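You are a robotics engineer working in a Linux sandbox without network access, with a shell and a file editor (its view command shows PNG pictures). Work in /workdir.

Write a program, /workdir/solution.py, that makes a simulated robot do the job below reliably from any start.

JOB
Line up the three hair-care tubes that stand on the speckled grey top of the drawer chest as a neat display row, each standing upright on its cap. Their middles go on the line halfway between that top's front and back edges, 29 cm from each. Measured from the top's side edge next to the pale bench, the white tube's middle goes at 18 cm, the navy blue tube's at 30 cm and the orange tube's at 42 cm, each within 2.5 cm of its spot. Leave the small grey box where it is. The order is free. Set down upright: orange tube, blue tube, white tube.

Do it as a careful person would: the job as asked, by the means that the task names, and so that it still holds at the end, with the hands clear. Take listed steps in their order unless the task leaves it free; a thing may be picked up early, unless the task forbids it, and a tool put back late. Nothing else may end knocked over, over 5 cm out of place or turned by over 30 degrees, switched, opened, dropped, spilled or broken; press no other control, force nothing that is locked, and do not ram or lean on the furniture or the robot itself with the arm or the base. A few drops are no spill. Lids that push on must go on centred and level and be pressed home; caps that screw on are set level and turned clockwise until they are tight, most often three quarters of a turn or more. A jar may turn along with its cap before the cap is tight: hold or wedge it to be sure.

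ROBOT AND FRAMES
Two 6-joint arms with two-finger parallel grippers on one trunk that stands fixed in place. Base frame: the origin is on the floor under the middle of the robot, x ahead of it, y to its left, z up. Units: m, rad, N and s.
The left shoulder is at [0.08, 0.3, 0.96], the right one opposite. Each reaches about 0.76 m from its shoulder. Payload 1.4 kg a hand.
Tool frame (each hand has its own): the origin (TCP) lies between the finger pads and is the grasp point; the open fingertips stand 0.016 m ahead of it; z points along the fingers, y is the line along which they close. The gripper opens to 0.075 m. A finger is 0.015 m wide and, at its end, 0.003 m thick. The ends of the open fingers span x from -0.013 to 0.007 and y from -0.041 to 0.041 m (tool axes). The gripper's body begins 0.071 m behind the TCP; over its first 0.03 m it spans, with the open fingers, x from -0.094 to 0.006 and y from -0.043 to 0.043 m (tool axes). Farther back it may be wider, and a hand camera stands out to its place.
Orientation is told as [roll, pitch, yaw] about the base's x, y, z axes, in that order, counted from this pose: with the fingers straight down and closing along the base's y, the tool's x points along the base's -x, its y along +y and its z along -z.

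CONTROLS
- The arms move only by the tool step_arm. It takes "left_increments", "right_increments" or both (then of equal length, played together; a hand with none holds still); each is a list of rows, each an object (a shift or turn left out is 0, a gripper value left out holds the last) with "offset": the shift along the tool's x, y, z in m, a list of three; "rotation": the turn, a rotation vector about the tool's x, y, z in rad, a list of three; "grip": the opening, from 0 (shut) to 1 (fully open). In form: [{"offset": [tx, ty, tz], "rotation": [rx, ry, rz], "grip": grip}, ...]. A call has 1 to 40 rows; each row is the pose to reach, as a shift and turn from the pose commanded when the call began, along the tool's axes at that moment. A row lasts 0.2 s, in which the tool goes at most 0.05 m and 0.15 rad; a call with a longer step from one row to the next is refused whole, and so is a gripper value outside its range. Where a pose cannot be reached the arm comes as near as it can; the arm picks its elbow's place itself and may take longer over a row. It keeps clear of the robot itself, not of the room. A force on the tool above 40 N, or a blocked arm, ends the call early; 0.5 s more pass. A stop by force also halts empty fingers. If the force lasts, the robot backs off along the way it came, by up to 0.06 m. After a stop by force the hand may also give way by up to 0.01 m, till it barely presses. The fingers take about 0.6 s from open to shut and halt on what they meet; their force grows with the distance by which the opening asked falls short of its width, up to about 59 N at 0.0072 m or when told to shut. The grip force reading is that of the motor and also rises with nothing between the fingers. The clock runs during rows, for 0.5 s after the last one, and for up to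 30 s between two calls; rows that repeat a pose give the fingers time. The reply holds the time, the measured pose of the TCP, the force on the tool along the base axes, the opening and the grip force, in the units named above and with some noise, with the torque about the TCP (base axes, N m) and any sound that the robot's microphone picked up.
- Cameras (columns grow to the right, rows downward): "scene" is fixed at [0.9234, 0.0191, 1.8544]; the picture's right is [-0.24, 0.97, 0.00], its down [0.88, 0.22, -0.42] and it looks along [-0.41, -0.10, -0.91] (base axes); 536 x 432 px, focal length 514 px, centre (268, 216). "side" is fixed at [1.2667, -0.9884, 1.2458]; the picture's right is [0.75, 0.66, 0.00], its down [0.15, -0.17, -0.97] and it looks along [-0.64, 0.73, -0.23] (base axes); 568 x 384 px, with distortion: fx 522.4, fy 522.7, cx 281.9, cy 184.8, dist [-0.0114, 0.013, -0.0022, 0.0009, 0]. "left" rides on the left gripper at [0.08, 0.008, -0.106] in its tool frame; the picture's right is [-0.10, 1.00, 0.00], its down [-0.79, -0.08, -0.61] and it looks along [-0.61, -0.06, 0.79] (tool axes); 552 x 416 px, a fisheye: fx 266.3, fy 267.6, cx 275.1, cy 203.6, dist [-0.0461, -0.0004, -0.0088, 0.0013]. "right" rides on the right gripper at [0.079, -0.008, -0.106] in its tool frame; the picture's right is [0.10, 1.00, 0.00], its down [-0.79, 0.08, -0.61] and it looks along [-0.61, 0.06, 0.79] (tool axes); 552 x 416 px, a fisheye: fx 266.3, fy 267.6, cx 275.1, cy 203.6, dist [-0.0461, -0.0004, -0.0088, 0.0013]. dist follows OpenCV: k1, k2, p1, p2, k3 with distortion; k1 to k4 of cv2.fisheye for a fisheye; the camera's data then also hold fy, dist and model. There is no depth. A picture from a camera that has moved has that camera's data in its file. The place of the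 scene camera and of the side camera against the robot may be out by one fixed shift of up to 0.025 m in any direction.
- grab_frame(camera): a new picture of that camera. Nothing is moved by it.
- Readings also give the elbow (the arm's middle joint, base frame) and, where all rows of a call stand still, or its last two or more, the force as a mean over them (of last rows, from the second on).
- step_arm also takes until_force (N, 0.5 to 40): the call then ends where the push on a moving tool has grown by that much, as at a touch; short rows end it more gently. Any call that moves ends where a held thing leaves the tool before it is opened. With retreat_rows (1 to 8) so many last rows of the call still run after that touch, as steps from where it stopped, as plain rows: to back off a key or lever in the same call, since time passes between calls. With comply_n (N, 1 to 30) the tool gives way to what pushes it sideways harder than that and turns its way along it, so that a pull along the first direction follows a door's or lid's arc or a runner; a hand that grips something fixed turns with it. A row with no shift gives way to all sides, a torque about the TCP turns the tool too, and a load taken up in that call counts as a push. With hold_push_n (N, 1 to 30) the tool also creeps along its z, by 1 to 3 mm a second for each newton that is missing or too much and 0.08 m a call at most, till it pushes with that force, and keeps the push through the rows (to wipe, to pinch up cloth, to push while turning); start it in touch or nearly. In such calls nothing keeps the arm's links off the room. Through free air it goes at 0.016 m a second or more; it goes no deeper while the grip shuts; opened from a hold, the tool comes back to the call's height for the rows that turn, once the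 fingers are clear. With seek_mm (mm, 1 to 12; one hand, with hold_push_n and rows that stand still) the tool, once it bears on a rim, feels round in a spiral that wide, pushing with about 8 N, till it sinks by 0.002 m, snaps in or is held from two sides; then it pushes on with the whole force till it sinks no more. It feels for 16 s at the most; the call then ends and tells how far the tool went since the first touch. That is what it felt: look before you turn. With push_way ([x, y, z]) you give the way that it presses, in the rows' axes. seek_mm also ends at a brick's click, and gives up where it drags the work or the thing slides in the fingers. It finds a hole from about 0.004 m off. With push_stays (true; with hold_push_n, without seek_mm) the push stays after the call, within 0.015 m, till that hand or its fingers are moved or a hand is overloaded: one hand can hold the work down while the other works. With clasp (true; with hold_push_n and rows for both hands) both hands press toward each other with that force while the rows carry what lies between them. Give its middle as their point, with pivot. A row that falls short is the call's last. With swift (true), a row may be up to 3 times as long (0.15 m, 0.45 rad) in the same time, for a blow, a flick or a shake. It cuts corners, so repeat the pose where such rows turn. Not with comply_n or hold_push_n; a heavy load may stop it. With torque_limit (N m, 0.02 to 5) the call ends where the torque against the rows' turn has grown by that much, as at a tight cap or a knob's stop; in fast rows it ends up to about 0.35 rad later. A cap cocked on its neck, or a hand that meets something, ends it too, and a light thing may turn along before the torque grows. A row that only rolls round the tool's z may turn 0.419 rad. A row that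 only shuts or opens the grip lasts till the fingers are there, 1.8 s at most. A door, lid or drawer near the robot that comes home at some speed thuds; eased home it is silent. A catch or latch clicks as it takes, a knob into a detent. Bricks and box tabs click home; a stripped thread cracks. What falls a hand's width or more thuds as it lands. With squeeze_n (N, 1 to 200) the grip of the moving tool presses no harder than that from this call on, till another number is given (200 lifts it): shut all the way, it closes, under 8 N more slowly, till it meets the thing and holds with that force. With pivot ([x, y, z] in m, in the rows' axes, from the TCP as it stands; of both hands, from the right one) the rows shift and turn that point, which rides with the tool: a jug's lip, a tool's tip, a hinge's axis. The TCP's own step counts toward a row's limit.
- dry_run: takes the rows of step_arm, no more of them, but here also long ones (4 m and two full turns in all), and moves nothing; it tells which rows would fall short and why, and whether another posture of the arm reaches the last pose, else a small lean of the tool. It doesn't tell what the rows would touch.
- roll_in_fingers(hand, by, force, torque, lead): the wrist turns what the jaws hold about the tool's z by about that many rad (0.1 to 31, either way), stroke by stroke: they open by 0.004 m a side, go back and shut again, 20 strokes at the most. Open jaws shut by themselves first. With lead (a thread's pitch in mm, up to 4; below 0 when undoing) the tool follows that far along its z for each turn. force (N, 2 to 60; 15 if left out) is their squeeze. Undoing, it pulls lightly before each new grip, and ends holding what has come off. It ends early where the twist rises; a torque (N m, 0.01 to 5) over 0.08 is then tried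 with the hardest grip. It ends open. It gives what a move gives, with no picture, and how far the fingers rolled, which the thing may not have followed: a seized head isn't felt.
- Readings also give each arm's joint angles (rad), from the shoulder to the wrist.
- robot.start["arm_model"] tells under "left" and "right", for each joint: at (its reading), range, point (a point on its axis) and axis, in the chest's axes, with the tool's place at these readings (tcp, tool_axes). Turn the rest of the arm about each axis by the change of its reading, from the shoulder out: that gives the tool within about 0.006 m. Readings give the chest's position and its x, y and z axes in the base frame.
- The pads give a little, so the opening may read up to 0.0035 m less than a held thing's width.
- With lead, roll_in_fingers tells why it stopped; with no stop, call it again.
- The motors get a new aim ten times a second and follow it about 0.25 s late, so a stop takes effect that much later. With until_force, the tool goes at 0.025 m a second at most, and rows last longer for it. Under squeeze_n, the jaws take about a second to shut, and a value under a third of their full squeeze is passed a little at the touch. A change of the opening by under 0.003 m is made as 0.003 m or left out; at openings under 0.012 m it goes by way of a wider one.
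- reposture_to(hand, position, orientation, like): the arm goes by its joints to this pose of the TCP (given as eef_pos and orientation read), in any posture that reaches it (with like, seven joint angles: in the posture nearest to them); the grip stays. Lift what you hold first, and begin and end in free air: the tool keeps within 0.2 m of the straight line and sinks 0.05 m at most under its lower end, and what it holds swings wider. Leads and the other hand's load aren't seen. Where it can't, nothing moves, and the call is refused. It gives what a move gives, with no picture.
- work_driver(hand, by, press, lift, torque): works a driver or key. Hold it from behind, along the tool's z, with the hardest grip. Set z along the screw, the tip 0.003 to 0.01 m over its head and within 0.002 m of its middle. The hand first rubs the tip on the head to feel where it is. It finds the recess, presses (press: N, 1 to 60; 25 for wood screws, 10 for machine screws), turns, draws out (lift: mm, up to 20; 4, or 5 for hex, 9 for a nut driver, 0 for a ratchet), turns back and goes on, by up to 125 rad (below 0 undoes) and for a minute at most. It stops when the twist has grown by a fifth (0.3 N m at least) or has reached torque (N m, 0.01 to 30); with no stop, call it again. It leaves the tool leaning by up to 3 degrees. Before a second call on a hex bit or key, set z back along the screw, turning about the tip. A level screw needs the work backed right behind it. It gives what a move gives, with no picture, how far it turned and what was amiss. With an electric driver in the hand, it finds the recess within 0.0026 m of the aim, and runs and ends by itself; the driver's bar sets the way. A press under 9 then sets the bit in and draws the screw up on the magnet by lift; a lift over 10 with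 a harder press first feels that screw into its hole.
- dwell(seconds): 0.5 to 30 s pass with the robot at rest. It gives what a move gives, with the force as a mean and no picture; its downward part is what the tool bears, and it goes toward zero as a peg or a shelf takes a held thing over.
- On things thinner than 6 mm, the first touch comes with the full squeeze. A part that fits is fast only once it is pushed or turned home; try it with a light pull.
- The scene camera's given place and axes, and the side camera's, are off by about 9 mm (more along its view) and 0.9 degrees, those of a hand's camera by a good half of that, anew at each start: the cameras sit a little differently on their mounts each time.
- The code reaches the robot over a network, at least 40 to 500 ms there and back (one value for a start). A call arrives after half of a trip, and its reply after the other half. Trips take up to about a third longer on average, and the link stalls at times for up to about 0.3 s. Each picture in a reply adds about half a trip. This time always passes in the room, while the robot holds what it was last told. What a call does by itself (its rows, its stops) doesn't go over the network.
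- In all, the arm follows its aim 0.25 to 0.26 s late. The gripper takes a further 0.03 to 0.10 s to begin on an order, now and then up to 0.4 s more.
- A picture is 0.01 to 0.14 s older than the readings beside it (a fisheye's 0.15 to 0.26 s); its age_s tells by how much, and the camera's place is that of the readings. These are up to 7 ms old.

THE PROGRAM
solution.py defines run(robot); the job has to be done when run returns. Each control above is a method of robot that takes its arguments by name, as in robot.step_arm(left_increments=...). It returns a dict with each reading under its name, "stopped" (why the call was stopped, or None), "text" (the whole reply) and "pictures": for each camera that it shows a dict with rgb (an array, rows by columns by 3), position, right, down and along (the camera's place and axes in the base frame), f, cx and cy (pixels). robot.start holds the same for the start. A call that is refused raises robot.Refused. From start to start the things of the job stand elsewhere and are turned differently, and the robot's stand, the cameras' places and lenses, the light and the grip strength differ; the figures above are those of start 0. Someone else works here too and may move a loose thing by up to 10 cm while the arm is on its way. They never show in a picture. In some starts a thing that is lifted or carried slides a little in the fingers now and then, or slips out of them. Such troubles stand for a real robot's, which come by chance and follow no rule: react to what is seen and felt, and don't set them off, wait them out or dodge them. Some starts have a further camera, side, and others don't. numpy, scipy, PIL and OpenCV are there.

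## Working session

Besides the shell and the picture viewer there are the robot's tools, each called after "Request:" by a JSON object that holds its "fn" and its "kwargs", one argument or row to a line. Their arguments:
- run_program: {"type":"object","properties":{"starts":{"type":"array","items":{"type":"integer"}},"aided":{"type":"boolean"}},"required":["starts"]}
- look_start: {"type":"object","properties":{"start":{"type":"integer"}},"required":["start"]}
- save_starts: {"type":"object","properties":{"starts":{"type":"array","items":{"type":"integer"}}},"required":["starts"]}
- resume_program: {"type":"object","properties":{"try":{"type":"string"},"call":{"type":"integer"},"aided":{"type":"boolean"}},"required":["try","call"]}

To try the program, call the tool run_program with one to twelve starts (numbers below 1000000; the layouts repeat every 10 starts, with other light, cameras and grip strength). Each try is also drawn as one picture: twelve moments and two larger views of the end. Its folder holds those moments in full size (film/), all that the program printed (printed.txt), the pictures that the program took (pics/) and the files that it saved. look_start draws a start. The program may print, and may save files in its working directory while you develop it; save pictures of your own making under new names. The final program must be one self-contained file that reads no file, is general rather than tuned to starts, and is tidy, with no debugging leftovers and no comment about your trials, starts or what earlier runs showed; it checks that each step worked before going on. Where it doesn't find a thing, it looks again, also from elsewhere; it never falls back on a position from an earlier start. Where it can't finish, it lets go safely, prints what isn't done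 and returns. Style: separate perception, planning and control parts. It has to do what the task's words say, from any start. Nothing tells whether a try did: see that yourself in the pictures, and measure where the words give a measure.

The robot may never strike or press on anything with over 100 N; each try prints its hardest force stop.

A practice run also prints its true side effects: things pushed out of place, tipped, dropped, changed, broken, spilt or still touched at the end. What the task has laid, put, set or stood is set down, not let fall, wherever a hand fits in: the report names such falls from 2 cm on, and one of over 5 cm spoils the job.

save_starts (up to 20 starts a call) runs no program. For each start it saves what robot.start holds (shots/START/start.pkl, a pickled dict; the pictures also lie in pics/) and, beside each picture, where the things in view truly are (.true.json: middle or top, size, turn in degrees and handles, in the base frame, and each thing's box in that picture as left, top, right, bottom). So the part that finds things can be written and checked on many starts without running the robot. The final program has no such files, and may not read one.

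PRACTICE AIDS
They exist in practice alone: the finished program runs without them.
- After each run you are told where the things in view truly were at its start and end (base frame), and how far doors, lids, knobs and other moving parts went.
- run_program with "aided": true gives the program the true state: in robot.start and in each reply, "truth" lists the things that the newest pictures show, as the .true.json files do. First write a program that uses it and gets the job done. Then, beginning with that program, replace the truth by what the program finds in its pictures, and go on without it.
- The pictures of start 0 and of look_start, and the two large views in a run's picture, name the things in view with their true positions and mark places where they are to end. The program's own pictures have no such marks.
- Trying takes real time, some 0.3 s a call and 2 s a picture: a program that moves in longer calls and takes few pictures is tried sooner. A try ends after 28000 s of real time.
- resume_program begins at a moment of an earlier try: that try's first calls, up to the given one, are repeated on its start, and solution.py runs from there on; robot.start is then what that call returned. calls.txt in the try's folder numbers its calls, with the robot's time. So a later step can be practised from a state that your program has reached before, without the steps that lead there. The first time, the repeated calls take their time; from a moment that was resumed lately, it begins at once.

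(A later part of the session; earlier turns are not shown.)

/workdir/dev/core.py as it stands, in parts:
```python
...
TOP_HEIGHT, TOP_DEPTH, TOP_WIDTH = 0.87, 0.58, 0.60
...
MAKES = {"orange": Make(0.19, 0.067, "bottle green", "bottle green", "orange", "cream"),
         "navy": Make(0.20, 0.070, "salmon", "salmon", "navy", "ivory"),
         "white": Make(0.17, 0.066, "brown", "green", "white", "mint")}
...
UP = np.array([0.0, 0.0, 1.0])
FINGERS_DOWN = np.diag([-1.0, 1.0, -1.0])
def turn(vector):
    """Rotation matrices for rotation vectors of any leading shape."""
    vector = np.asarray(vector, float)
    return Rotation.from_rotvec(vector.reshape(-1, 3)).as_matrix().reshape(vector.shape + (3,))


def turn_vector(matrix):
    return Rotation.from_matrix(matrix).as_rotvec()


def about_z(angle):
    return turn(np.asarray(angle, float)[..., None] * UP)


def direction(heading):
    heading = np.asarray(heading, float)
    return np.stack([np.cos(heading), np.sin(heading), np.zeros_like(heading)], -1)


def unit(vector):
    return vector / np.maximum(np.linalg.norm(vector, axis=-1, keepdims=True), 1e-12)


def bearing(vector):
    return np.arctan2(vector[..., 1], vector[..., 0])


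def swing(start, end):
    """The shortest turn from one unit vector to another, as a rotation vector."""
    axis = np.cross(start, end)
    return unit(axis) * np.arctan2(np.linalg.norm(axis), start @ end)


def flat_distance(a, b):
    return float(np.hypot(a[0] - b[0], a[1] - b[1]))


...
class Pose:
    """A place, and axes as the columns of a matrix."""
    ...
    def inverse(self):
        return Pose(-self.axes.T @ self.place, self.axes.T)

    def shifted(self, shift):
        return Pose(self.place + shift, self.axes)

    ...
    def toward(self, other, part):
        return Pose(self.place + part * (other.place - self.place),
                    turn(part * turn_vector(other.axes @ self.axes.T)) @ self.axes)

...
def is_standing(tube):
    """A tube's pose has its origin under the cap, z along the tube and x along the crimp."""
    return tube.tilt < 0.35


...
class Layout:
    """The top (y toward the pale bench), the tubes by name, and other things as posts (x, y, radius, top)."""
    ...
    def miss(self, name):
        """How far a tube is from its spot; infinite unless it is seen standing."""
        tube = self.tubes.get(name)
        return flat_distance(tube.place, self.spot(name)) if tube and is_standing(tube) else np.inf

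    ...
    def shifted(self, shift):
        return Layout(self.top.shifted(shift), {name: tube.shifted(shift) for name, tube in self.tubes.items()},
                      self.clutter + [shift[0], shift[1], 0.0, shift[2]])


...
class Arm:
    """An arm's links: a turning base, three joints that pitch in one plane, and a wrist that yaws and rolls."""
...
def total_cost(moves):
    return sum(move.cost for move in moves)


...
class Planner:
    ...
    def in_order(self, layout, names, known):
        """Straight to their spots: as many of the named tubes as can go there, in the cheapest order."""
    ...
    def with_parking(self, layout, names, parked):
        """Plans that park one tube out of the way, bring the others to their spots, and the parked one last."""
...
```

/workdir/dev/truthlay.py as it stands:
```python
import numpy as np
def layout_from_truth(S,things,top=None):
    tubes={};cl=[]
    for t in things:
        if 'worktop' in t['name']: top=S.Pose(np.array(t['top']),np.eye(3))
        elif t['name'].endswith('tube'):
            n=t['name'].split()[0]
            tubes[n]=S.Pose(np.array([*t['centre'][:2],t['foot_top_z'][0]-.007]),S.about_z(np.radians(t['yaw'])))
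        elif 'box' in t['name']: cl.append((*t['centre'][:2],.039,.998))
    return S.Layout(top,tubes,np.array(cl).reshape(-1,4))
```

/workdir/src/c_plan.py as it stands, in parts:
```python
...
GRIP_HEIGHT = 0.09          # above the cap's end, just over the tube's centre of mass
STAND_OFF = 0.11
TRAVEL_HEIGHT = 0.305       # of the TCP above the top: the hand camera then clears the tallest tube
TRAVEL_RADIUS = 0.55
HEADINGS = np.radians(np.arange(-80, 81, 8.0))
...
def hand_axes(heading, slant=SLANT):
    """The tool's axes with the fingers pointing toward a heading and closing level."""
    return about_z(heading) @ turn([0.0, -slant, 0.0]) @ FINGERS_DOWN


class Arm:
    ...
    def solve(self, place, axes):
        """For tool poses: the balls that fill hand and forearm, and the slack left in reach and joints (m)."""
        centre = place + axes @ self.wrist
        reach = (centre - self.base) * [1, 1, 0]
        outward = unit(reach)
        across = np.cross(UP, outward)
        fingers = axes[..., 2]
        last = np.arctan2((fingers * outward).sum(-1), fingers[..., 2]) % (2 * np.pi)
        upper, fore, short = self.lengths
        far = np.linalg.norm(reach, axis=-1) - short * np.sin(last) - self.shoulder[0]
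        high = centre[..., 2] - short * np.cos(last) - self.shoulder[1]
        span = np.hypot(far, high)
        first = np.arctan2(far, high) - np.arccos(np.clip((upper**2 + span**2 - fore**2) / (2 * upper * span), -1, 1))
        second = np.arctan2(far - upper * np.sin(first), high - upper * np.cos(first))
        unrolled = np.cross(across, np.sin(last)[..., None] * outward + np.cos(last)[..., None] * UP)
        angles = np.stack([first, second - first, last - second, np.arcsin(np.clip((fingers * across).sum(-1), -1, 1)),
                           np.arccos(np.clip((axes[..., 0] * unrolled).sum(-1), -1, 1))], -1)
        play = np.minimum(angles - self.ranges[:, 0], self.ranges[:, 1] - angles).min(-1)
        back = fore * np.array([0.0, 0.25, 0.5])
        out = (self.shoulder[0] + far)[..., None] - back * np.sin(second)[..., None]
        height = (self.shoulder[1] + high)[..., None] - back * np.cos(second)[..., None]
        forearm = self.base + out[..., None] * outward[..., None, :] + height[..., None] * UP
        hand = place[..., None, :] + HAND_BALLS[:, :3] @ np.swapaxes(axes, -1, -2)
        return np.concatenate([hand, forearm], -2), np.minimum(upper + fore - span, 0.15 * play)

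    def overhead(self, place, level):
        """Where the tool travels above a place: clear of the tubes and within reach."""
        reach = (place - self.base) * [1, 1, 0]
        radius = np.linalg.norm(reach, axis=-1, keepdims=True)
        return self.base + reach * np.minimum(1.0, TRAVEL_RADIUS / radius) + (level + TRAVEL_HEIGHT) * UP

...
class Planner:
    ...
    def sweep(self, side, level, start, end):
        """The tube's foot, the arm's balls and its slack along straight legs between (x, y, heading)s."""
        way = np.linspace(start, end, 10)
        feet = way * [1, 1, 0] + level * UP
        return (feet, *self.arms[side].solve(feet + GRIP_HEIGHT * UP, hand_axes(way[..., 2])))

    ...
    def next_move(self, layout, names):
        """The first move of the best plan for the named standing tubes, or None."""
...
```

View /workdir/pics/a.png

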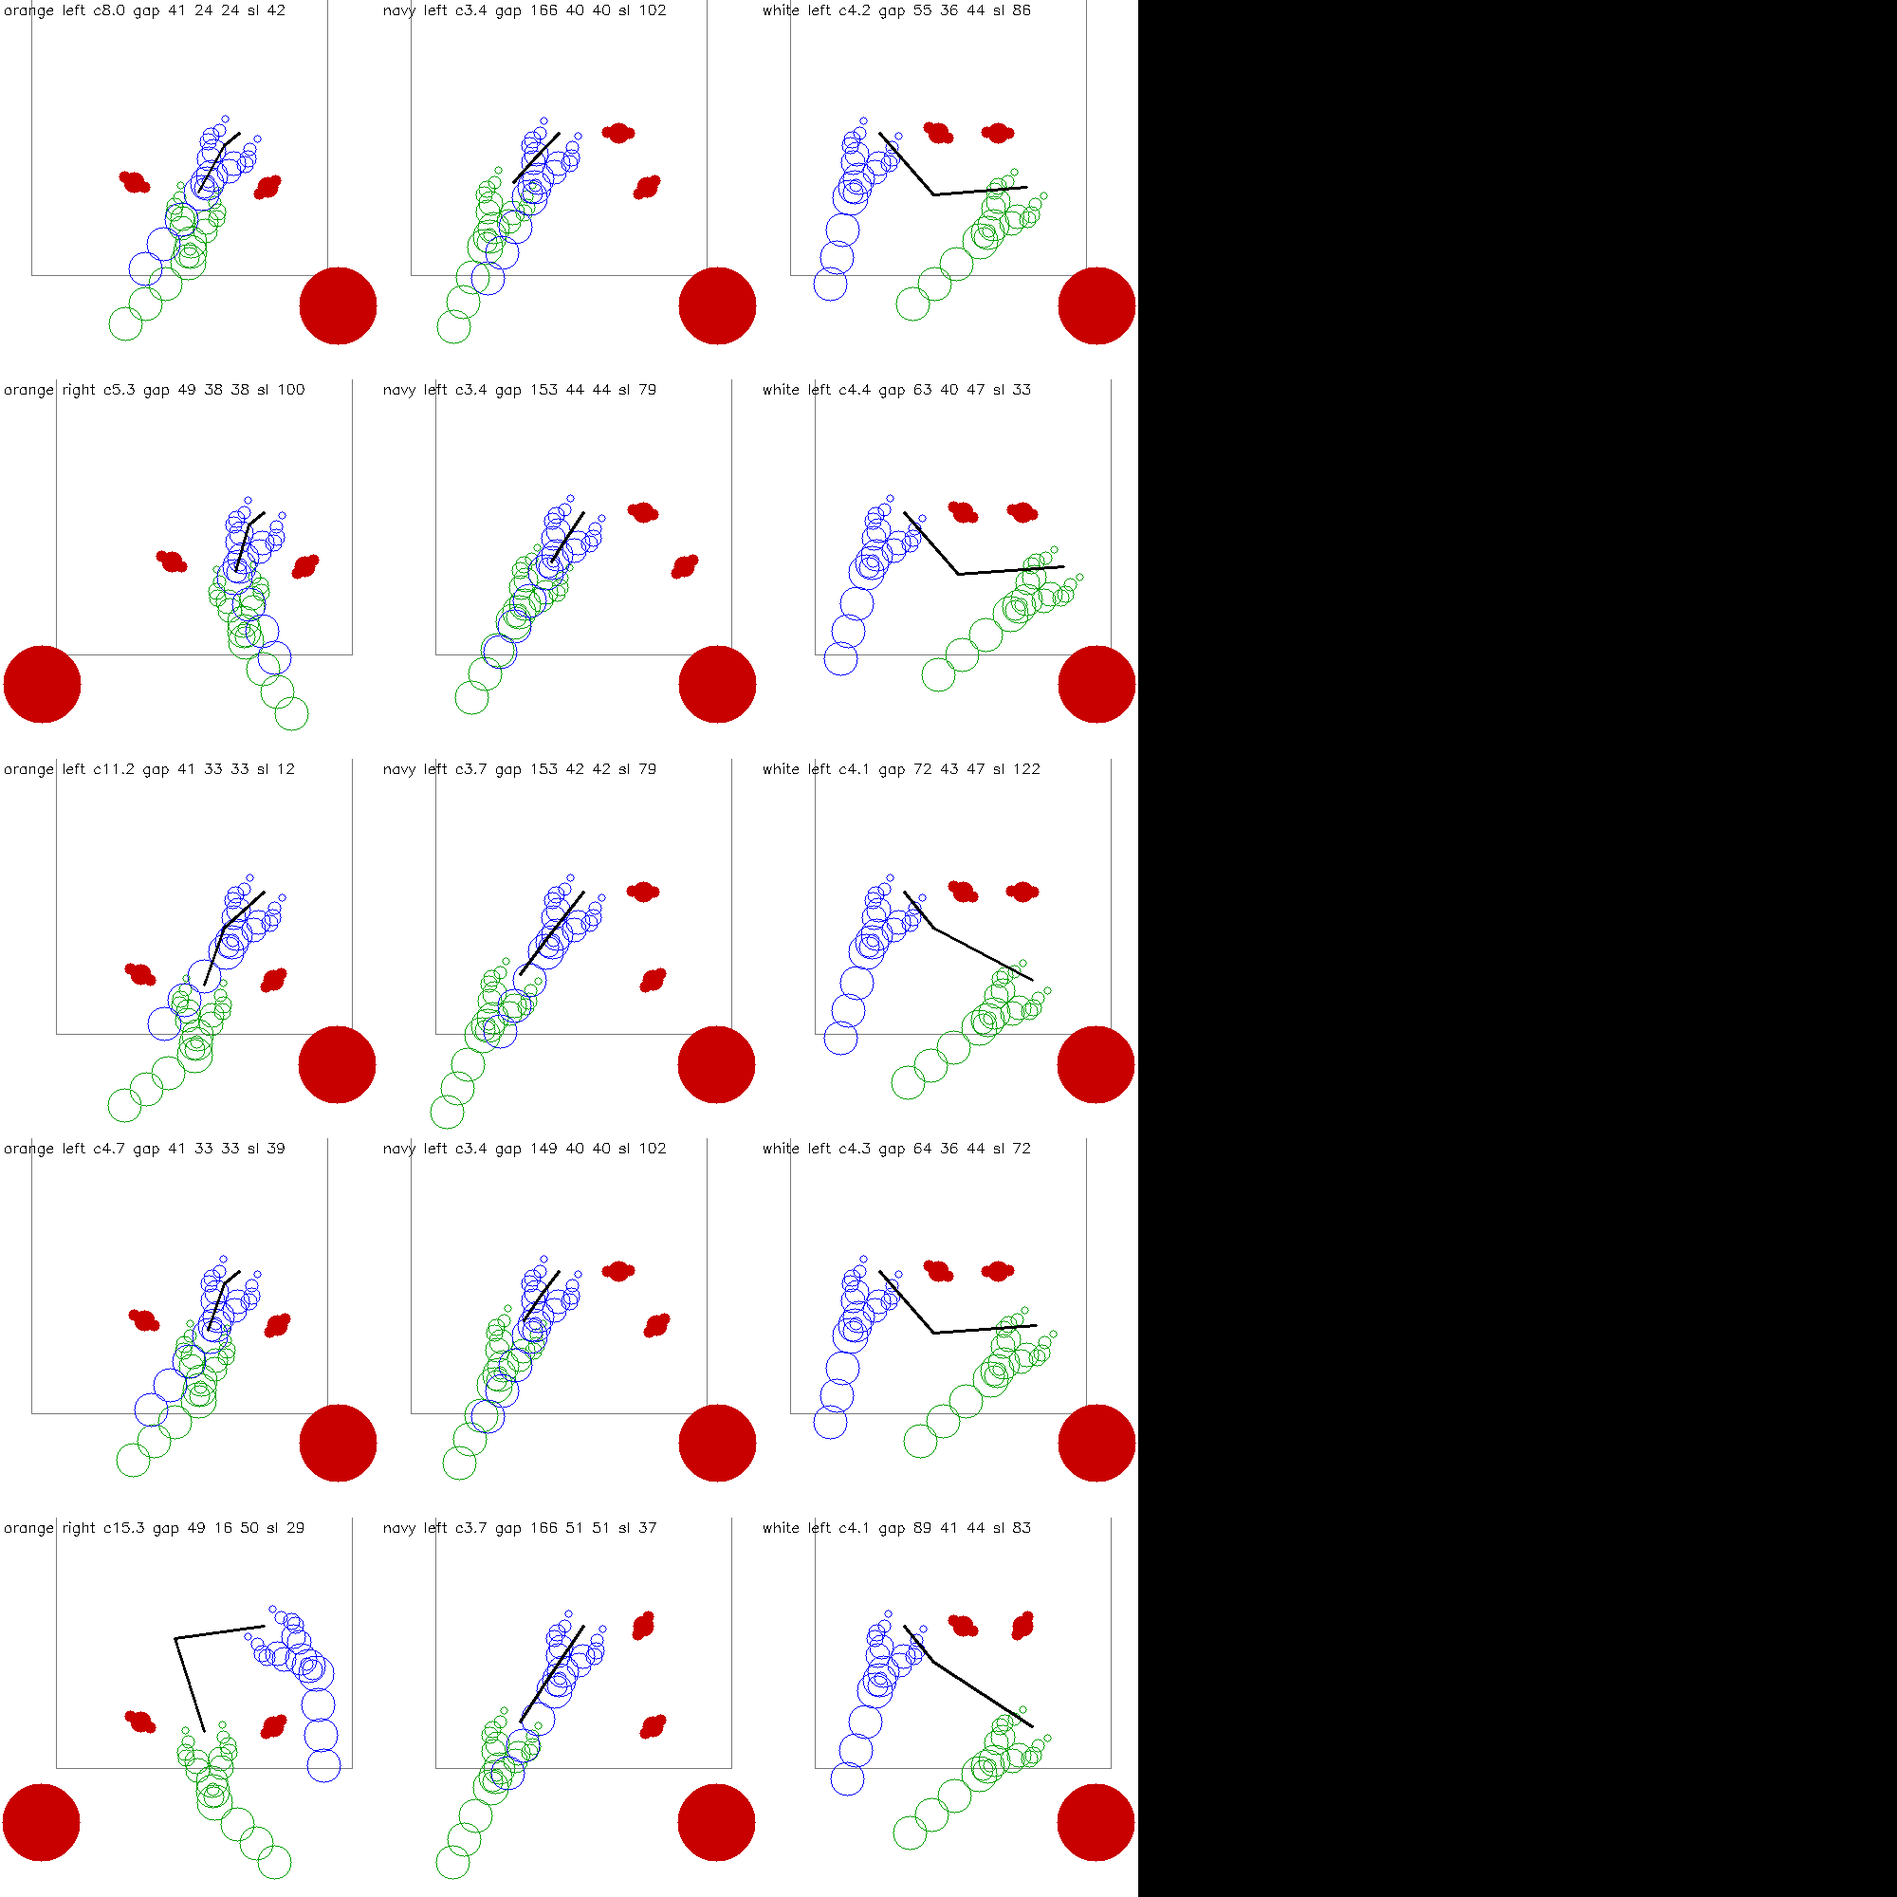

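```bash
cd /workdir && cat > dev/dbgplan.py <<'E'
import sys,time,pickle,json; sys.path.insert(0,'/workdir/dev'); sys.path.insert(0,'/workdir')
import core as S, numpy as np
from truthlay import *
np.set_printoptions(precision=2,suppress=True,linewidth=200)
for s in map(int,sys.argv[1:]):
    d=pickle.load(open(f'shots/{s}/start.pkl','rb'))
    lay=layout_from_truth(S,json.load(open(f'shots/{s}/pics/000_scene.true.json'))['things'])
    P=S.Planner({h:S.Arm(d,h) for h in ('left','right')})
    print(s,lay.top.place,{n:t.place[:2] for n,t in lay.tubes.items()})
    names=list(S.MAKES)
    f=lambda pl:' | '.join(f'{m.name} {m.side} {m.cost:.1f} {m.path[-1]}' for m in pl)+f'  = {S.total_cost(pl):.1f}'
    print(f(P.in_order(lay,names,{})))
    for n in names:
        for pl in P.with_parking(lay,names,n): print('  ',f(pl))
E
python3 dev/dbgplan.py 3 6
```

```text
3 [ 0.62 -0.03  0.87] {'orange': array([ 0.43, -0.03]), 'navy': array([0.45, 0.1 ]), 'white': array([ 0.44, -0.17])}
orange left 11.2 [ 0.62 -0.15 -0.56] | navy left 3.7 [ 0.62 -0.03 -0.56] | white left 4.1 [ 0.62  0.09 -0.56]  = 19.0
   orange right 11.5 [ 0.65 -0.22  0.7 ] | navy left 3.7 [ 0.62 -0.03 -0.56] | white left 4.1 [ 0.62  0.09 -0.56] | orange right 3.3 [ 0.62 -0.15  0.28]  = 22.5
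   orange right 11.3 [ 0.59 -0.22  0.84] | navy left 3.7 [ 0.62 -0.03 -0.56] | white left 4.1 [ 0.62  0.09 -0.56] | orange right 3.3 [ 0.62 -0.15  0.28]  = 22.3
   orange right 10.2 [ 0.65 -0.17  0.84] | navy left 3.7 [ 0.62 -0.03 -0.56] | white left 4.1 [ 0.62  0.09 -0.56] | orange right 3.1 [ 0.62 -0.15  0.28]  = 21.1
   orange right 11.2 [ 0.59 -0.17  0.98] | navy left 3.7 [ 0.62 -0.03 -0.56] | white left 4.1 [ 0.62  0.09 -0.56] | orange right 3.1 [ 0.62 -0.15  0.28]  = 22.1
   orange right 15.7 [ 0.59 -0.27  0.56] | navy left 3.7 [ 0.62 -0.03 -0.56] | white left 4.1 [ 0.62  0.09 -0.56] | orange right 3.4 [ 0.62 -0.15  0.28]  = 26.9
   orange right 15.9 [ 0.55 -0.27  0.7 ] | navy left 3.7 [ 0.62 -0.03 -0.56] | white left 4.1 [ 0.62  0.09 -0.56] | orange right 3.5 [ 0.62 -0.15  0.28]  = 27.1
   orange right 14.3 [ 0.65 -0.27  0.42] | navy left 3.7 [ 0.62 -0.03 -0.56] | white left 4.1 [ 0.62  0.09 -0.56] | orange right 3.4 [ 0.62 -0.15  0.28]  = 25.5
   navy left 3.7 [ 0.49  0.18 -0.28] | orange left 8.5 [ 0.62 -0.15 -0.7 ] | white right 4.0 [0.62 0.09 0.56] | navy left 4.4 [ 0.62 -0.03 -0.14]  = 20.6
   navy left 3.7 [ 0.45  0.18 -0.42] | orange left 8.5 [ 0.62 -0.15 -0.7 ] | white right 4.0 [0.62 0.09 0.56] | navy left 4.5 [ 0.62 -0.03 -0.14]  = 20.6
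   navy left 4.9 [ 0.4   0.18 -0.7 ] | orange left 8.5 [ 0.62 -0.15 -0.7 ] | white right 4.0 [0.62 0.09 0.56] | navy left 4.6 [ 0.62 -0.03 -0.14]  = 21.9
   navy left 6.5 [ 0.55  0.18 -0.28] | orange left 8.5 [ 0.62 -0.15 -0.7 ] | white right 4.0 [0.62 0.09 0.56] | navy left 4.4 [ 0.62 -0.03 -0.14]  = 23.4
   white right 7.4 [ 0.65 -0.27  0.14] | orange right 3.7 [ 0.62 -0.15  0.42] | navy left 3.7 [ 0.62 -0.03 -0.56] | white right 8.4 [0.62 0.09 0.14]  = 23.2
   white right 41.0 [0.65 0.08 1.12] | orange right 3.7 [ 0.62 -0.15  0.42] | navy left 3.7 [ 0.62 -0.03 -0.56] | white left 3.5 [ 0.62  0.09 -0.56]  = 51.9
   white right 133.3 [ 0.59 -0.27  0.14] | orange right 3.7 [ 0.62 -0.15  0.42] | navy left 3.7 [ 0.62 -0.03 -0.56] | white right 6.3 [0.62 0.09 0.14]  = 146.9
6 [ 0.67 -0.03  0.87] {'orange': array([ 0.46, -0.03]), 'navy': array([0.47, 0.1 ]), 'white': array([ 0.47, -0.17])}
orange right 15.3 [ 0.67 -0.15  0.84] | navy left 3.7 [ 0.67 -0.03 -0.42] | white left 4.1 [ 0.67  0.09 -0.42]  = 23.2
   orange right 14.8 [ 0.65 -0.22  0.7 ] | navy left 3.7 [ 0.67 -0.03 -0.42] | white left 4.1 [ 0.67  0.09 -0.42] | orange right 3.3 [ 0.67 -0.15  0.28]  = 25.9
   orange right 13.4 [ 0.7  -0.22  0.56] | navy left 3.7 [ 0.67 -0.03 -0.42] | white left 4.1 [ 0.67  0.09 -0.42] | orange right 3.3 [ 0.67 -0.15  0.28]  = 24.6
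   orange right 13.6 [ 0.7  -0.17  0.7 ] | navy left 3.7 [ 0.67 -0.03 -0.42] | white left 4.1 [ 0.67  0.09 -0.42] | orange right 3.1 [ 0.67 -0.15  0.28]  = 24.6
   orange right 13.5 [ 0.65 -0.17  0.84] | navy left 3.7 [ 0.67 -0.03 -0.42] | white left 4.1 [ 0.67  0.09 -0.42] | orange right 3.1 [ 0.67 -0.15  0.28]  = 24.5
   orange right 14.8 [ 0.6  -0.22  0.84] | navy left 3.7 [ 0.67 -0.03 -0.42] | white left 4.1 [ 0.67  0.09 -0.42] | orange right 3.4 [ 0.67 -0.15  0.28]  = 26.0
   orange right 17.2 [ 0.65 -0.27  0.56] | navy left 3.7 [ 0.67 -0.03 -0.42] | white left 4.1 [ 0.67  0.09 -0.42] | orange right 3.4 [ 0.67 -0.15  0.28]  = 28.5
   orange right 25.5 [ 0.6  -0.27  0.56] | navy left 3.7 [ 0.67 -0.03 -0.42] | white left 4.1 [ 0.67  0.09 -0.42] | orange right 3.5 [ 0.67 -0.15  0.28]  = 36.8
   orange right 16.5 [ 0.7  -0.27  0.42] | navy left 3.7 [ 0.67 -0.03 -0.42] | white left 4.1 [ 0.67  0.09 -0.42] | orange right 3.4 [ 0.67 -0.15  0.28]  = 27.8
   white right 6.1 [ 0.7  -0.27  0.14] | orange right 3.8 [ 0.67 -0.15  0.28] | navy left 3.7 [ 0.67 -0.03 -0.42] | white right 20.3 [0.67 0.09 0.42]  = 33.9
```

```bash
cd /workdir && df -h . | tail -1; ls runs/005_start7 runs/005_start7/pics | head -20; head -5 runs/005_start7/calls.txt; du -sh runs/*; python3 - <<'E'
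import pickle,numpy as np,json
from PIL import Image
L=pickle.load(open('runs/005_start7/log.pkl','rb'))
tag,c,r,last=L[0]
print(r.keys()); p=r['pictures'][c]; print({k:(v if k!='rgb' else v.shape) for k,v in p.items()})
print(json.dumps(r.get('truth'))[:1500])
print(last['text'][:900])
import glob
f=sorted(glob.glob('runs/005_start7/pics/*right.png'))
for g in f[:3]: print(g,np.abs(np.array(Image.open(g)).astype(int)[...,:3]-p['rgb']).max())
d=pickle.load(open('shots/0/start.pkl','rb')); print(d['arm_model']['left']['range'])
E
```

```text
/dev/vda        252G  1.6G   80G   2% /
runs/005_start7:
calls.txt
film
film.png
log.pkl
pics
printed.txt
solution.py

runs/005_start7/pics:
000_left.json
000_left.png
000_right.json
000_right.png
000_scene.json
000_scene.png
000_side.json
000_side.png
005_right.json
005_right.png
1 1.7 s step_arm
2 5.2 s step_arm
3 6.7 s step_arm
4 7.0 s grab_frame
5 8.6 s step_arm
1.3M	runs/002_start9
35M	runs/003_start0
29M	runs/004_start1
33M	runs/005_start7
dict_keys(['stopped', 'text', 'taken', 'truth', 'pictures'])
{'position': array([ 0.3397, -0.1621,  0.9095]), 'right': array([-0.6663,  0.74  , -0.092 ]), 'down': array([-0.2894, -0.143 ,  0.9464]), 'along': array([0.6872, 0.6573, 0.3094]), 'f': 266.3, 'cx': 275.1, 'cy': 203.6, 'fy': 267.6, 'dist': array([-0.0461, -0.0004, -0.0088,  0.0013]), 'model': 'fisheye', 'age_s': 0.2, 'rgb': (416, 552, 3)}
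[{"name": "orange conditioner tube", "centre": [0.5, 0.13, 0.969], "size": [0.067, 0.045, 0.183], "yaw": 110.0, "tilt": 0, "foot_top_z": [0.877, 1.06]}, {"name": "supply chest worktop", "top": [0.62, 0.02, 0.87], "size": [0.592, 0.56], "yaw": 90.0}, {"name": "navy hair mask tube", "centre": [0.52, 0.26, 0.974], "size": [0.07, 0.045, 0.193], "yaw": 60.0, "tilt": 0, "foot_top_z": [0.877, 1.07]}, {"name": "white scalp cream tube", "centre": [0.51, -0.01, 0.959], "size": [0.066, 0.045, 0.163], "yaw": 130.0, "tilt": 0, "foot_top_z": [0.877, 1.04]}, {"name": "scalp cream flip lid", "centre": [0.51, -0.01, 0.873], "handles": [[0.528, 0.005, 0.875]], "moves": "turns", "axis": [-0.64, 0.77, 0.0], "pivot": [0.493, -0.025, 0.877], "now": -0.0, "shut_open": [0.0, 150.0]}, {"name": "hair mask flip lid", "centre": [0.52, 0.26, 0.873], "handles": [[0.54, 0.248, 0.875]], "moves": "turns", "axis": [0.5, 0.87, 0.0], "pivot": [0.5, 0.271, 0.877], "now": -0.0, "shut_open": [0.0, 150.0]}, {"name": "conditioner flip lid", "centre": [0.5, 0.13, 0.873], "handles": [[0.522, 0.138, 0.875]], "moves": "turns", "axis": [-0.34, 0.94, 0.0], "pivot": [0.479, 0.122, 0.877], "now": -0.0, "shut_open": [0.0, 150.0]}, {"name": "top supply chest drawer", "centre": [0.686, 0.02, 0.744], "handles": [[0.918, 0.02, 0.761]], "moves": "slides", "axis": [1.0, 0.0, 0.0], "now": 0.0, "shut_open": [0.0, 0.445]}, {"name": "second supply chest drawer", "centre": [0.686, 0.02, 0.609], "handles": [[0.918, 0.02, 0.625]], "moves
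clock: 6.7
left_eef_pos: [0.3061, 0.3005, 0.8847]
left_orientation: [0.007, -0.002, -0.007]
left_wrist_force: [-0.8, -0.6, -0.5]
left_ft_torque: [-0.01, 0.02, 0.0]
left_width: 0.075
left_grasp_force: 0.1
left_joint angles: [0.003, 0.138, 0.0, 2.065, 0.935, 1.578, -0.003]
left_elbow: [0.116, 0.2999, 1.221]
right_eef_pos: [0.4329, -0.0751, 0.949]
right_orientation: [0.0, -1.23, 0.698]
right_wrist_force: [1.0, 0.4, 4.0]
right_ft_torque: [-0.06, 0.13, 0.01]
right_width: 0.075
right_grasp_force: 0.1
right_joint angles: [0.468, 0.021, 0.0, 2.44, -0.539, 1.354, -0.079]
right_elbow: [0.0831, -0.2881, 1.224]
right joints allow a turn about the tool's z of: [2.094, -1.92]
chest position: [-0.0001, 0.0001, 0.9601]
chest axes: [[1.0, 0.0, 0.0], [0.0, 1.0, 0.0], [0.0, 0.0, 1.0]]
runs/005_start7/pics/000_right.png 224
runs/005_start7/pics/005_right.png 0
runs/005_start7/pics/013_right.png 219
[[-2.58309, 3.01942], [-1.53589, 2.05949], [0.0, 0.0], [0.03491, 3.05433], [-1.53589, 1.53589], [0.03491, 3.10669], [-2.05949, 2.05949]]
```

```bash
cd /workdir && python3 - <<'E'
p='src/c_plan.py'; s=open(p).read()
s=s.replace("0.15 * play","0.35 * play")
s=s.replace("STAND_OFF = 0.11\n","STAND_OFF = 0.11\nLIFT = 0.015                # a tube is carried this low, so that it cannot fall far\n")
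s=s.replace("feet = way * [1, 1, 0] + level * UP","feet = way * [1, 1, 0] + (level + LIFT / 2) * UP")
open(p,'w').write(s)
E
cat > src/d_control.py <<'E'

# ----------------------------------------------------------------------------------------------------------
# Control
# ----------------------------------------------------------------------------------------------------------

SQUEEZE = 25.0
LAST_LOOK = 0.042           # from the tube's axis: the fingertips cannot touch it yet
LOAD_LEAD = np.array([0.006, 0.0, 0.024, 0.0, -0.06, 0.0])
IN_PLANE = np.array([1.0, 0.0, 1.0, 0.0, 1.0, 0.0])
HELD_WIDTH = (0.022, 0.069)
GOOD_MISS = 0.013
MAX_MOVES = 16


class Setback(Exception):
    """A step did not work out; the job goes on from a fresh look."""


class Hand:
    """One arm's motion. Its aim leads the wanted pose by as much as the soft joints give way."""

    def __init__(self, robot, side, arm):
        self.robot, self.side, self.arm = robot, side, arm
        self.read(robot.start)
        self.aim = self.want = self.pose
        self.lead = np.zeros(6)

    def read(self, reply):
        axes = Rotation.from_euler("xyz", reply[f"{self.side}_orientation"]).as_matrix() @ FINGERS_DOWN
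        self.pose = Pose(np.array(reply[f"{self.side}_eef_pos"]), axes)
        self.width = reply[f"{self.side}_width"]

    @property
    def holds(self):
        return HELD_WIDTH[0] < self.width < HELD_WIDTH[1]

    def plane(self, place):
        return about_z(bearing(place - self.arm.base))

    def error(self):
        """What is missing to the wanted pose: shift and turn, in the arm's own upright plane."""
        plane = self.plane(self.want.place)
        return np.r_[(self.want.place - self.pose.place) @ plane, turn_vector(self.want.axes @ self.pose.axes.T) @ plane]

    def play(self, aims, grips=None, **options):
        """Sends aims as the rows of one call."""
        rows = []
        for aim in aims:
            local = self.aim.inverse() @ aim
            rows.append({"offset": local.place.tolist(), "rotation": turn_vector(local.axes).tolist()})
        for row, grip in zip(rows, grips or ()):
            row["grip"] = float(grip)
        reply = self.robot.step_arm(**{f"{self.side}_increments": rows}, **options)
        self.read(reply)
        self.aim = aims[-1]
        if reply["stopped"]:
            self.aim = self.want = self.pose
            self.lead = np.zeros(6)
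            raise Setback(f"the {self.side} hand was stopped: {reply['stopped']}")

    def glide(self, *wants, step=0.02):
        """Moves through the wanted poses on straight lines, by at most a step in each row."""
        aims = [self.aim]
        for want in wants:
            plane = self.plane(want.place)
            first, last = aims[-1], Pose(want.place + plane @ self.lead[:3], turn(plane @ self.lead[3:]) @ want.axes)
            angle = np.linalg.norm(turn_vector(last.axes @ first.axes.T))
            count = int(max(np.linalg.norm(last.place - first.place) / step, angle / min(4 * step, 0.14))) + 1
            aims += [first.toward(last, (k + 1) / count) for k in range(count)]
        self.want = wants[-1]
        for k in range(1, len(aims), 40):
            self.play(aims[k:k + 40])

    def settle(self, within, rounds=3):
        """Trims the lead until the hand is where it is wanted."""
        for _ in range(rounds):
            error = self.error()
            if np.linalg.norm(error[:3]) < within and np.linalg.norm(error[3:]) < 8 * within:
                return
            self.lead = np.clip(self.lead + 0.8 * error, -0.06 * np.r_[1, 1, 1, 3, 3, 3], 0.06 * np.r_[1, 1, 1, 3, 3, 3])
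            self.glide(self.want, step=0.01)

    def shut(self):
        self.play([self.aim], [0.0], squeeze_n=SQUEEZE)

    def open(self):
        grips = np.linspace(min(1.0, self.width / 0.075), 1.0, 4).tolist()
        self.play([self.aim] * len(grips), grips)


class Job:
    def __init__(self, robot, eyes=None):
        self.robot = robot
        arms = {side: Arm(robot.start, side) for side in ("left", "right")}
        self.hands = {side: Hand(robot, side, arm) for side, arm in arms.items()}
        self.planner = Planner(arms)
        self.eyes = eyes
        self.layout = None

    @property
    def level(self):
        return self.layout.top.place[2] if self.layout else TOP_HEIGHT

    def survey(self):
        self.layout = self.eyes.survey(self.hands)
        return self.layout

    def rise(self, hand):
        hand.lead = np.zeros(6)
        if hand.want.place[2] < self.level + TRAVEL_HEIGHT - 0.02:
            hand.glide(Pose(hand.arm.overhead(hand.want.place, self.level), hand.want.axes), step=0.03)

    def rest(self, hand):
        rest = hand.arm.rest(self.level)
        if np.linalg.norm(hand.want.place - rest.place) > 0.01:
            self.rise(hand)
            hand.glide(rest, step=0.04)

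    @staticmethod
    def grip_pose(tube, heading, back=0.0):
        """The tool's pose square to a tube's axis, this far short of gripping it."""
        lean = turn(swing(UP, tube.axes[:, 2]))
        return Pose(tube.place + lean @ (GRIP_HEIGHT * UP - back * direction(heading)), lean @ hand_axes(heading))

    def check_unmoved(self, planned):
        for name, tube in self.survey().tubes.items():
            if name not in planned.tubes or flat_distance(tube.place, planned.tubes[name].place) > 0.015:
                raise Setback(f"the {name} tube has been moved")

    def take(self, hand, move):
        planned, heading = self.layout, move.path[0, 2]
        tube = planned.tubes[move.name]
        stand_off = self.grip_pose(tube, heading, STAND_OFF)
        hand.glide(Pose(hand.arm.overhead(stand_off.place, self.level), stand_off.axes), step=0.04)
        self.check_unmoved(planned)
        hand.glide(stand_off, step=0.025)
        self.check_unmoved(planned)
        for back in LAST_LOOK, 0.0:
            tube = self.eyes.sight(hand, move.name, tube)
            if tube is None or flat_distance(tube.place, planned.tubes[move.name].place) > 0.04:
                raise Setback(f"the {move.name} tube is not in front of the hand")
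            ahead = (tube.place - hand.pose.place) @ direction(heading)
            if not back:
                hand.want = self.grip_pose(tube, heading, ahead)
                hand.lead += hand.error() * 0
                hand.glide(hand.want, step=0.01)
                hand.settle(0.003)
            hand.glide(self.grip_pose(tube, heading, back), step=0.014)
            hand.lead += 0.6 * IN_PLANE * hand.error()
        hand.shut()
        if not hand.holds:
            raise Setback(f"the fingers missed the {move.name} tube")
        return tube

    def carry(self, hand, move, tube):
        heading = move.path[0, 2]
        held = self.eyes.sight(hand, move.name, tube, held=True)
        grasp, free_lead = hand.pose, hand.lead * IN_PLANE
        origin = np.r_[self.layout.tubes[move.name].place[:2], heading]

        def pose_at(point, height):
            spin = about_z(point[2] - heading)
            return Pose(held.place + np.r_[point[:2] - origin[:2], height] + spin @ (grasp.place - held.place), spin @ grasp.axes)

        hand.lead = free_lead + LOAD_LEAD
        hand.glide(pose_at(origin, LIFT), step=0.012)
        hand.settle(0.005)
        self.eyes.sight(hand, move.name, tube, held=True)
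        self.survey()
        for start, end in zip([origin, *move.path[1:-1]], move.path[1:]):
            count = int(np.hypot(flat_distance(start, end), 0.12 * (end[2] - start[2])) / 0.07) + 1
            for point in np.linspace(start, end, count + 1)[1:]:
                hand.glide(pose_at(point, LIFT), step=0.016)
                hand.lead += 0.6 * IN_PLANE * hand.error()
                if not hand.holds:
                    raise Setback(f"the {move.name} tube slipped out")
        self.eyes.sight(hand, move.name, tube, held=True)
        self.survey()
        hand.settle(0.004)
        hand.glide(pose_at(end, -0.003), step=0.007)
        hand.lead = free_lead + hand.lead * (1 - IN_PLANE)
        hand.glide(hand.want, step=0.007)
        self.eyes.sight(hand, move.name, tube, held=True)
        hand.open()

    def withdraw(self, hand):
        if hand.width < 0.072:
            hand.open()
        if hand.want.place[2] < self.level + TRAVEL_HEIGHT - 0.02:
            ahead = direction(bearing(hand.want.axes[:, 2]))
            hand.glide(hand.want.shifted(-self.depth * ahead), step=0.016)
            self.rise(hand)

    def do(self):
        for hand in self.hands.values():
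            hand.glide(hand.want.shifted(0.14 * UP), step=0.04)
            hand.glide(hand.arm.rest(self.level), step=0.04)
        for _ in range(MAX_MOVES):
            layout = self.survey()
            names = [name for name, tube in layout.tubes.items() if is_standing(tube) and layout.miss(name) > GOOD_MISS]
            move = self.planner.next_move(layout, names) if names else None
            if move is None:
                break
            print(move.name, move.side, move.path.round(3).tolist(), round(move.cost, 1))
            hand = self.hands[move.side]
            for other in self.hands.values():
                if other is not hand:
                    self.rest(other)
            self.depth = 0.0
            try:
                tube = self.take(hand, move)
                self.depth = STAND_OFF
                self.carry(hand, move, tube)
            except Setback as setback:
                print(setback)
                self.depth = max(0.0, STAND_OFF - flat_distance(hand.want.place, layout.tubes[move.name].place), self.depth)
            self.withdraw(hand)
        for hand in self.hands.values():
            self.rest(hand)
        layout = self.survey()
        print({name: round(layout.miss(name), 3) for name in MAKES})
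E
cat > dev/aid.py <<'E'
"""Development only: a recorder around the robot, and eyes that read the truth."""
import pickle, sys, numpy as np
LIDS={'orange':'conditioner flip lid','navy':'hair mask flip lid','white':'scalp cream flip lid'}
def true_tubes(S,things):
    by={t['name']:t for t in things}; out={}
    for t in things:
        if t['name'].endswith('tube'):
            n=t['name'].split()[0]; lid=by.get(LIDS[n]); c=np.array(t['centre']); half=S.MAKES[n].length/2+.0035
            if lid is None: z=S.UP; x=S.direction(np.radians(t['yaw']))
            else: z=S.unit(c-np.array(lid['centre'])); x=np.array(lid['axis'])
            if t['tilt']==0: z=S.UP
            x=S.unit(x-z*(x@z))
            out[n]=S.Pose(c-z*(half+.0005),np.c_[x,np.cross(z,x),z])
    return out
class Recorder:
    def __init__(self,S,robot,verbose=True):
        self.S,self.robot,self.start,self.Refused=S,robot,robot.start,robot.Refused
        self.last=robot.start; self.truth=robot.start.get('truth'); self.log=[]; self.n=0; self.seen={}; self.verbose=verbose
    def __getattr__(self,name):
        f=getattr(self.robot,name)
        def call(**kw):
            r=f(**kw); self.n+=1
            fr=sys._getframe(1); tags=[]
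            while fr and len(tags)<8:
                tags.append(fr.f_code.co_name); fr=fr.f_back
            tags=[t for t in tags if t not in ('play','do','run','<module>','call','<lambda>','<listcomp>','main')][:3]
            if r.get('truth'): self.truth=r['truth']
            if name!='grab_frame': self.last=r
            self.log.append(dict(n=self.n,call=name,tags=tags,kw={k:v for k,v in kw.items() if 'increments' not in k},
                 side=next((k.split('_')[0] for k in kw if 'increments' in k),None),
                 reading={k:v for k,v in self.last.items() if k not in ('pictures','truth','text','arm_model')},truth=self.truth,
                 pics={c:{k:v for k,v in p.items() if k!='rgb'} for c,p in r.get('pictures',{}).items()}))
            if self.verbose:
                e=self.log[-1]; s=f"{self.n:3d} {self.last['clock']:6.1f} {'<'.join(tags):28s}"
                if e['side']:
                    h=e['side']; s+=f" {h[0]} {np.round(r[h+'_eef_pos'],3)} {np.round(np.degrees(r[h+'_orientation'])).astype(int)} w{r[h+'_width']*1e3:.1f} f{r[h+'_grasp_force']:.0f}"
                else: s+=' '+str(kw.get('camera',''))
                if r.get('stopped'): s+=' STOP '+str(r['stopped'])
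                if 'sound' in r['text'] or 'heard' in r['text']: s+=' '+' '.join(l for l in r['text'].split('\n') if 'sound' in l or 'heard' in l)
                if self.truth:
                    for n,t in true_tubes(self.S,self.truth).items():
                        v=np.r_[np.round((t.place-[0,0,.87])*1e3),round(np.degrees(t.tilt))].astype(int)
                        if n not in self.seen or np.abs(v-self.seen[n]).max()>0: s+=f' | {n} {v.tolist()}'
                        self.seen[n]=v
                    for t in self.truth:
                        if 'box' in t['name'] and 'hair' in t['name']:
                            if self.seen.get('box')!=t['centre']: s+=f" | box {t['centre']}"
                            self.seen['box']=t['centre']
                print(s)
            return r
        return call
    def save(self):
        pickle.dump(self.log,open('log.pkl','wb'))
class TrueEyes:
    def __init__(self,S,rec): self.S,self.rec=S,rec; self.top=None; self.tubes={}
    def survey(self,hands):
        S=self.S; self.rec.grab_frame(camera='scene'); cl=[]
        for t in self.rec.truth:
            if 'worktop' in t['name'] and 'supply chest' in t['name']: self.top=S.Pose(np.array(t['top']),np.eye(3))
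            elif 'hair balm box' in t['name']: cl.append((*t['centre'][:2],.039,.998))
        self.tubes.update(true_tubes(S,self.rec.truth))
        return S.Layout(self.top,dict(self.tubes),np.array(cl).reshape(-1,4))
    def sight(self,hand,name,guess,held=False):
        self.rec.grab_frame(camera=hand.side)
        return true_tubes(self.S,self.rec.truth).get(name)
E
cat > solution.py <<'E'
import sys
sys.path.insert(0,'/workdir/dev')
import core as S, aid
def run(robot):
    rec=aid.Recorder(S,robot)
    try: S.Job(rec,aid.TrueEyes(S,rec)).do()
    finally: rec.save()
E
cat src/a_head.py src/c_plan.py src/d_control.py > dev/core.py; python3 dev/dbgplan.py 3 6 | grep -v '^  '
```

```text
3 [ 0.62 -0.03  0.87] {'orange': array([ 0.43, -0.03]), 'navy': array([0.45, 0.1 ]), 'white': array([ 0.44, -0.17])}
orange right 9.7 [ 0.62 -0.15  0.98] | navy left 3.7 [ 0.62 -0.03 -0.56] | white left 4.1 [ 0.62  0.09 -0.56]  = 17.5
6 [ 0.67 -0.03  0.87] {'orange': array([ 0.46, -0.03]), 'navy': array([0.47, 0.1 ]), 'white': array([ 0.47, -0.17])}
orange right 10.8 [ 0.67 -0.15  0.84] | navy left 3.7 [ 0.67 -0.03 -0.42] | white left 4.1 [ 0.67  0.09 -0.42]  = 18.7
```

Request:
{"fn": "run_program", "kwargs": {
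  "starts": [0],
  "aided": true
}}

```text
start 0: the program ran to its end; ended at 97 s after 92 calls; force stops 0; side effects: none; picture: runs/006_start0/film.png
truly, at the start (base frame, m): orange conditioner tube middle [0.5, -0.018, 0.969], turned 110.0 degrees; supply chest worktop top [0.62, 0.02, 0.87], turned 90.0 degrees; navy hair mask tube middle [0.52, 0.112, 0.974], turned 60.0 degrees; white scalp cream tube middle [0.51, -0.158, 0.959], turned 130.0 degrees; scalp cream flip lid middle [0.51, -0.158, 0.873], turned to -0.0 degrees (shut 0.0, open 150.0); hair mask flip lid middle [0.52, 0.112, 0.873], turned to -0.0 degrees (shut 0.0, open 150.0); conditioner flip lid middle [0.5, -0.018, 0.873], turned to -0.0 degrees (shut 0.0, open 150.0)
truly, at the end (base frame, m): orange conditioner tube middle [0.623, -0.103, 0.969], turned 87.0 degrees; supply chest worktop top [0.62, 0.02, 0.87], turned 90.0 degrees; navy hair mask tube middle [0.621, 0.019, 0.974], turned 60.0 degrees; white scalp cream tube middle [0.616, 0.138, 0.959], turned 146.0 degrees
truly, parts that move: scalp cream flip lid turns from 0 (shut) to 150 (open) degrees: -0 at the start, -0 to -0 on the way, -0 at the end; hair mask flip lid turns from 0 (shut) to 150 (open) degrees: -0 at the start, -0 to -0 on the way, -0 at the end; conditioner flip lid turns from 0 (shut) to 150 (open) degrees: -0 at the start, -0 to -0 on the way, -0 at the end; top supply chest drawer slides from 0 (shut) to 445 (open) mm: 0 at the start, 0 to 0 on the way, 0 at the end; second supply chest drawer slides from 0 (shut) to 445 (open) mm: 0 at the start, 0 to 0 on the way, 0 at the end
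 65   68.2 sight<take<_run_code         left
 66   69.2 glide<take<_run_code         l [ 0.475 -0.131  0.963] [  0 -70 -40] w74.5 f0
 67   70.0 glide<settle<take            l [ 0.476 -0.13   0.959] [  0 -70 -40] w74.5 f0
 68   71.4 glide<take<_run_code         l [ 0.508 -0.158  0.96 ] [  0 -70 -40] w74.5 f0
 69   74.2 shut<take<_run_code          l [ 0.509 -0.158  0.96 ] [  0 -70 -40] w36.0 f22 | white [508, -161, 0, 0]
 70   74.2 sight<carry<_run_code        left
 71   75.8 glide<carry<_run_code        l [ 0.509 -0.158  0.966] [  0 -69 -40] w36.0 f22 | white [506, -159, 4, 2]
 72   76.6 glide<settle<carry           l [ 0.508 -0.158  0.967] [  0 -69 -40] w36.0 f22 | white [506, -159, 5, 2]
 73   77.4 glide<settle<carry           l [ 0.51  -0.159  0.977] [  0 -70 -40] w36.0 f22 | white [509, -162, 14, 0]
 74   77.4 sight<carry<_run_code        left
 75   77.4 survey<survey<carry          scene | white [509, -162, 15, 0]
 76   79.2 glide<carry<_run_code        l [ 0.506 -0.098  0.984] [  0 -70 -37] w36.0 f22 | white [505, -101, 23, 0]
 77   80.8 glide<carry<_run_code        l [ 0.5   -0.032  0.981] [  0 -70 -34] w36.0 f22 | white [498, -36, 21, 0]
 78   82.2 glide<carry<_run_code        l [0.495 0.03  0.98 ] [ -1 -70 -31] w36.0 f23 | white [494, 27, 21, 0]
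 79   83.6 glide<carry<_run_code        l [0.53  0.07  0.979] [ -1 -71 -28] w36.0 f22 | white [529, 68, 22, 1]
 80   85.0 glide<carry<_run_code        l [0.576 0.103 0.979] [ -1 -71 -26] w36.0 f22 | white [575, 100, 22, 1]
 81   86.4 glide<carry<_run_code        l [0.618 0.138 0.977] [ -1 -70 -23] w36.0 f22 | white [618, 137, 19, 1]
 82   86.4 sight<carry<_run_code        left | white [618, 137, 20, 1]
 83   86.4 survey<survey<carry          scene
 84   88.0 glide<carry<_run_code        l [0.619 0.139 0.962] [ -1 -70 -23] w36.0 f22 | white [618, 137, 5, 1]
 85   89.4 glide<carry<_run_code        l [0.618 0.14  0.957] [ -1 -69 -23] w36.0 f22 | white [617, 138, 0, 0]
 86   89.4 sight<carry<_run_code        left
 87   91.0 open<carry<_run_code         l [0.619 0.14  0.957] [  0 -69 -24] w75.0 f0 | white [616, 138, 0, 0]
 88   93.0 glide<withdraw<_run_code     l [0.521 0.184 0.95 ] [ -1 -69 -23] w75.0 f0
 89   95.2 glide<rise<withdraw          l [0.514 0.184 1.177] [  0 -70 -24] w75.0 f0
 90   95.2 survey<survey<_run_code      scene
 91   97.2 glide<rest<_run_code         l [0.331 0.296 1.179] [  1 -71  -2] w75.0 f0
 92   97.2 survey<survey<_run_code      scene
{'orange': 0.004, 'navy': 0.001, 'white': 0.004}
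```

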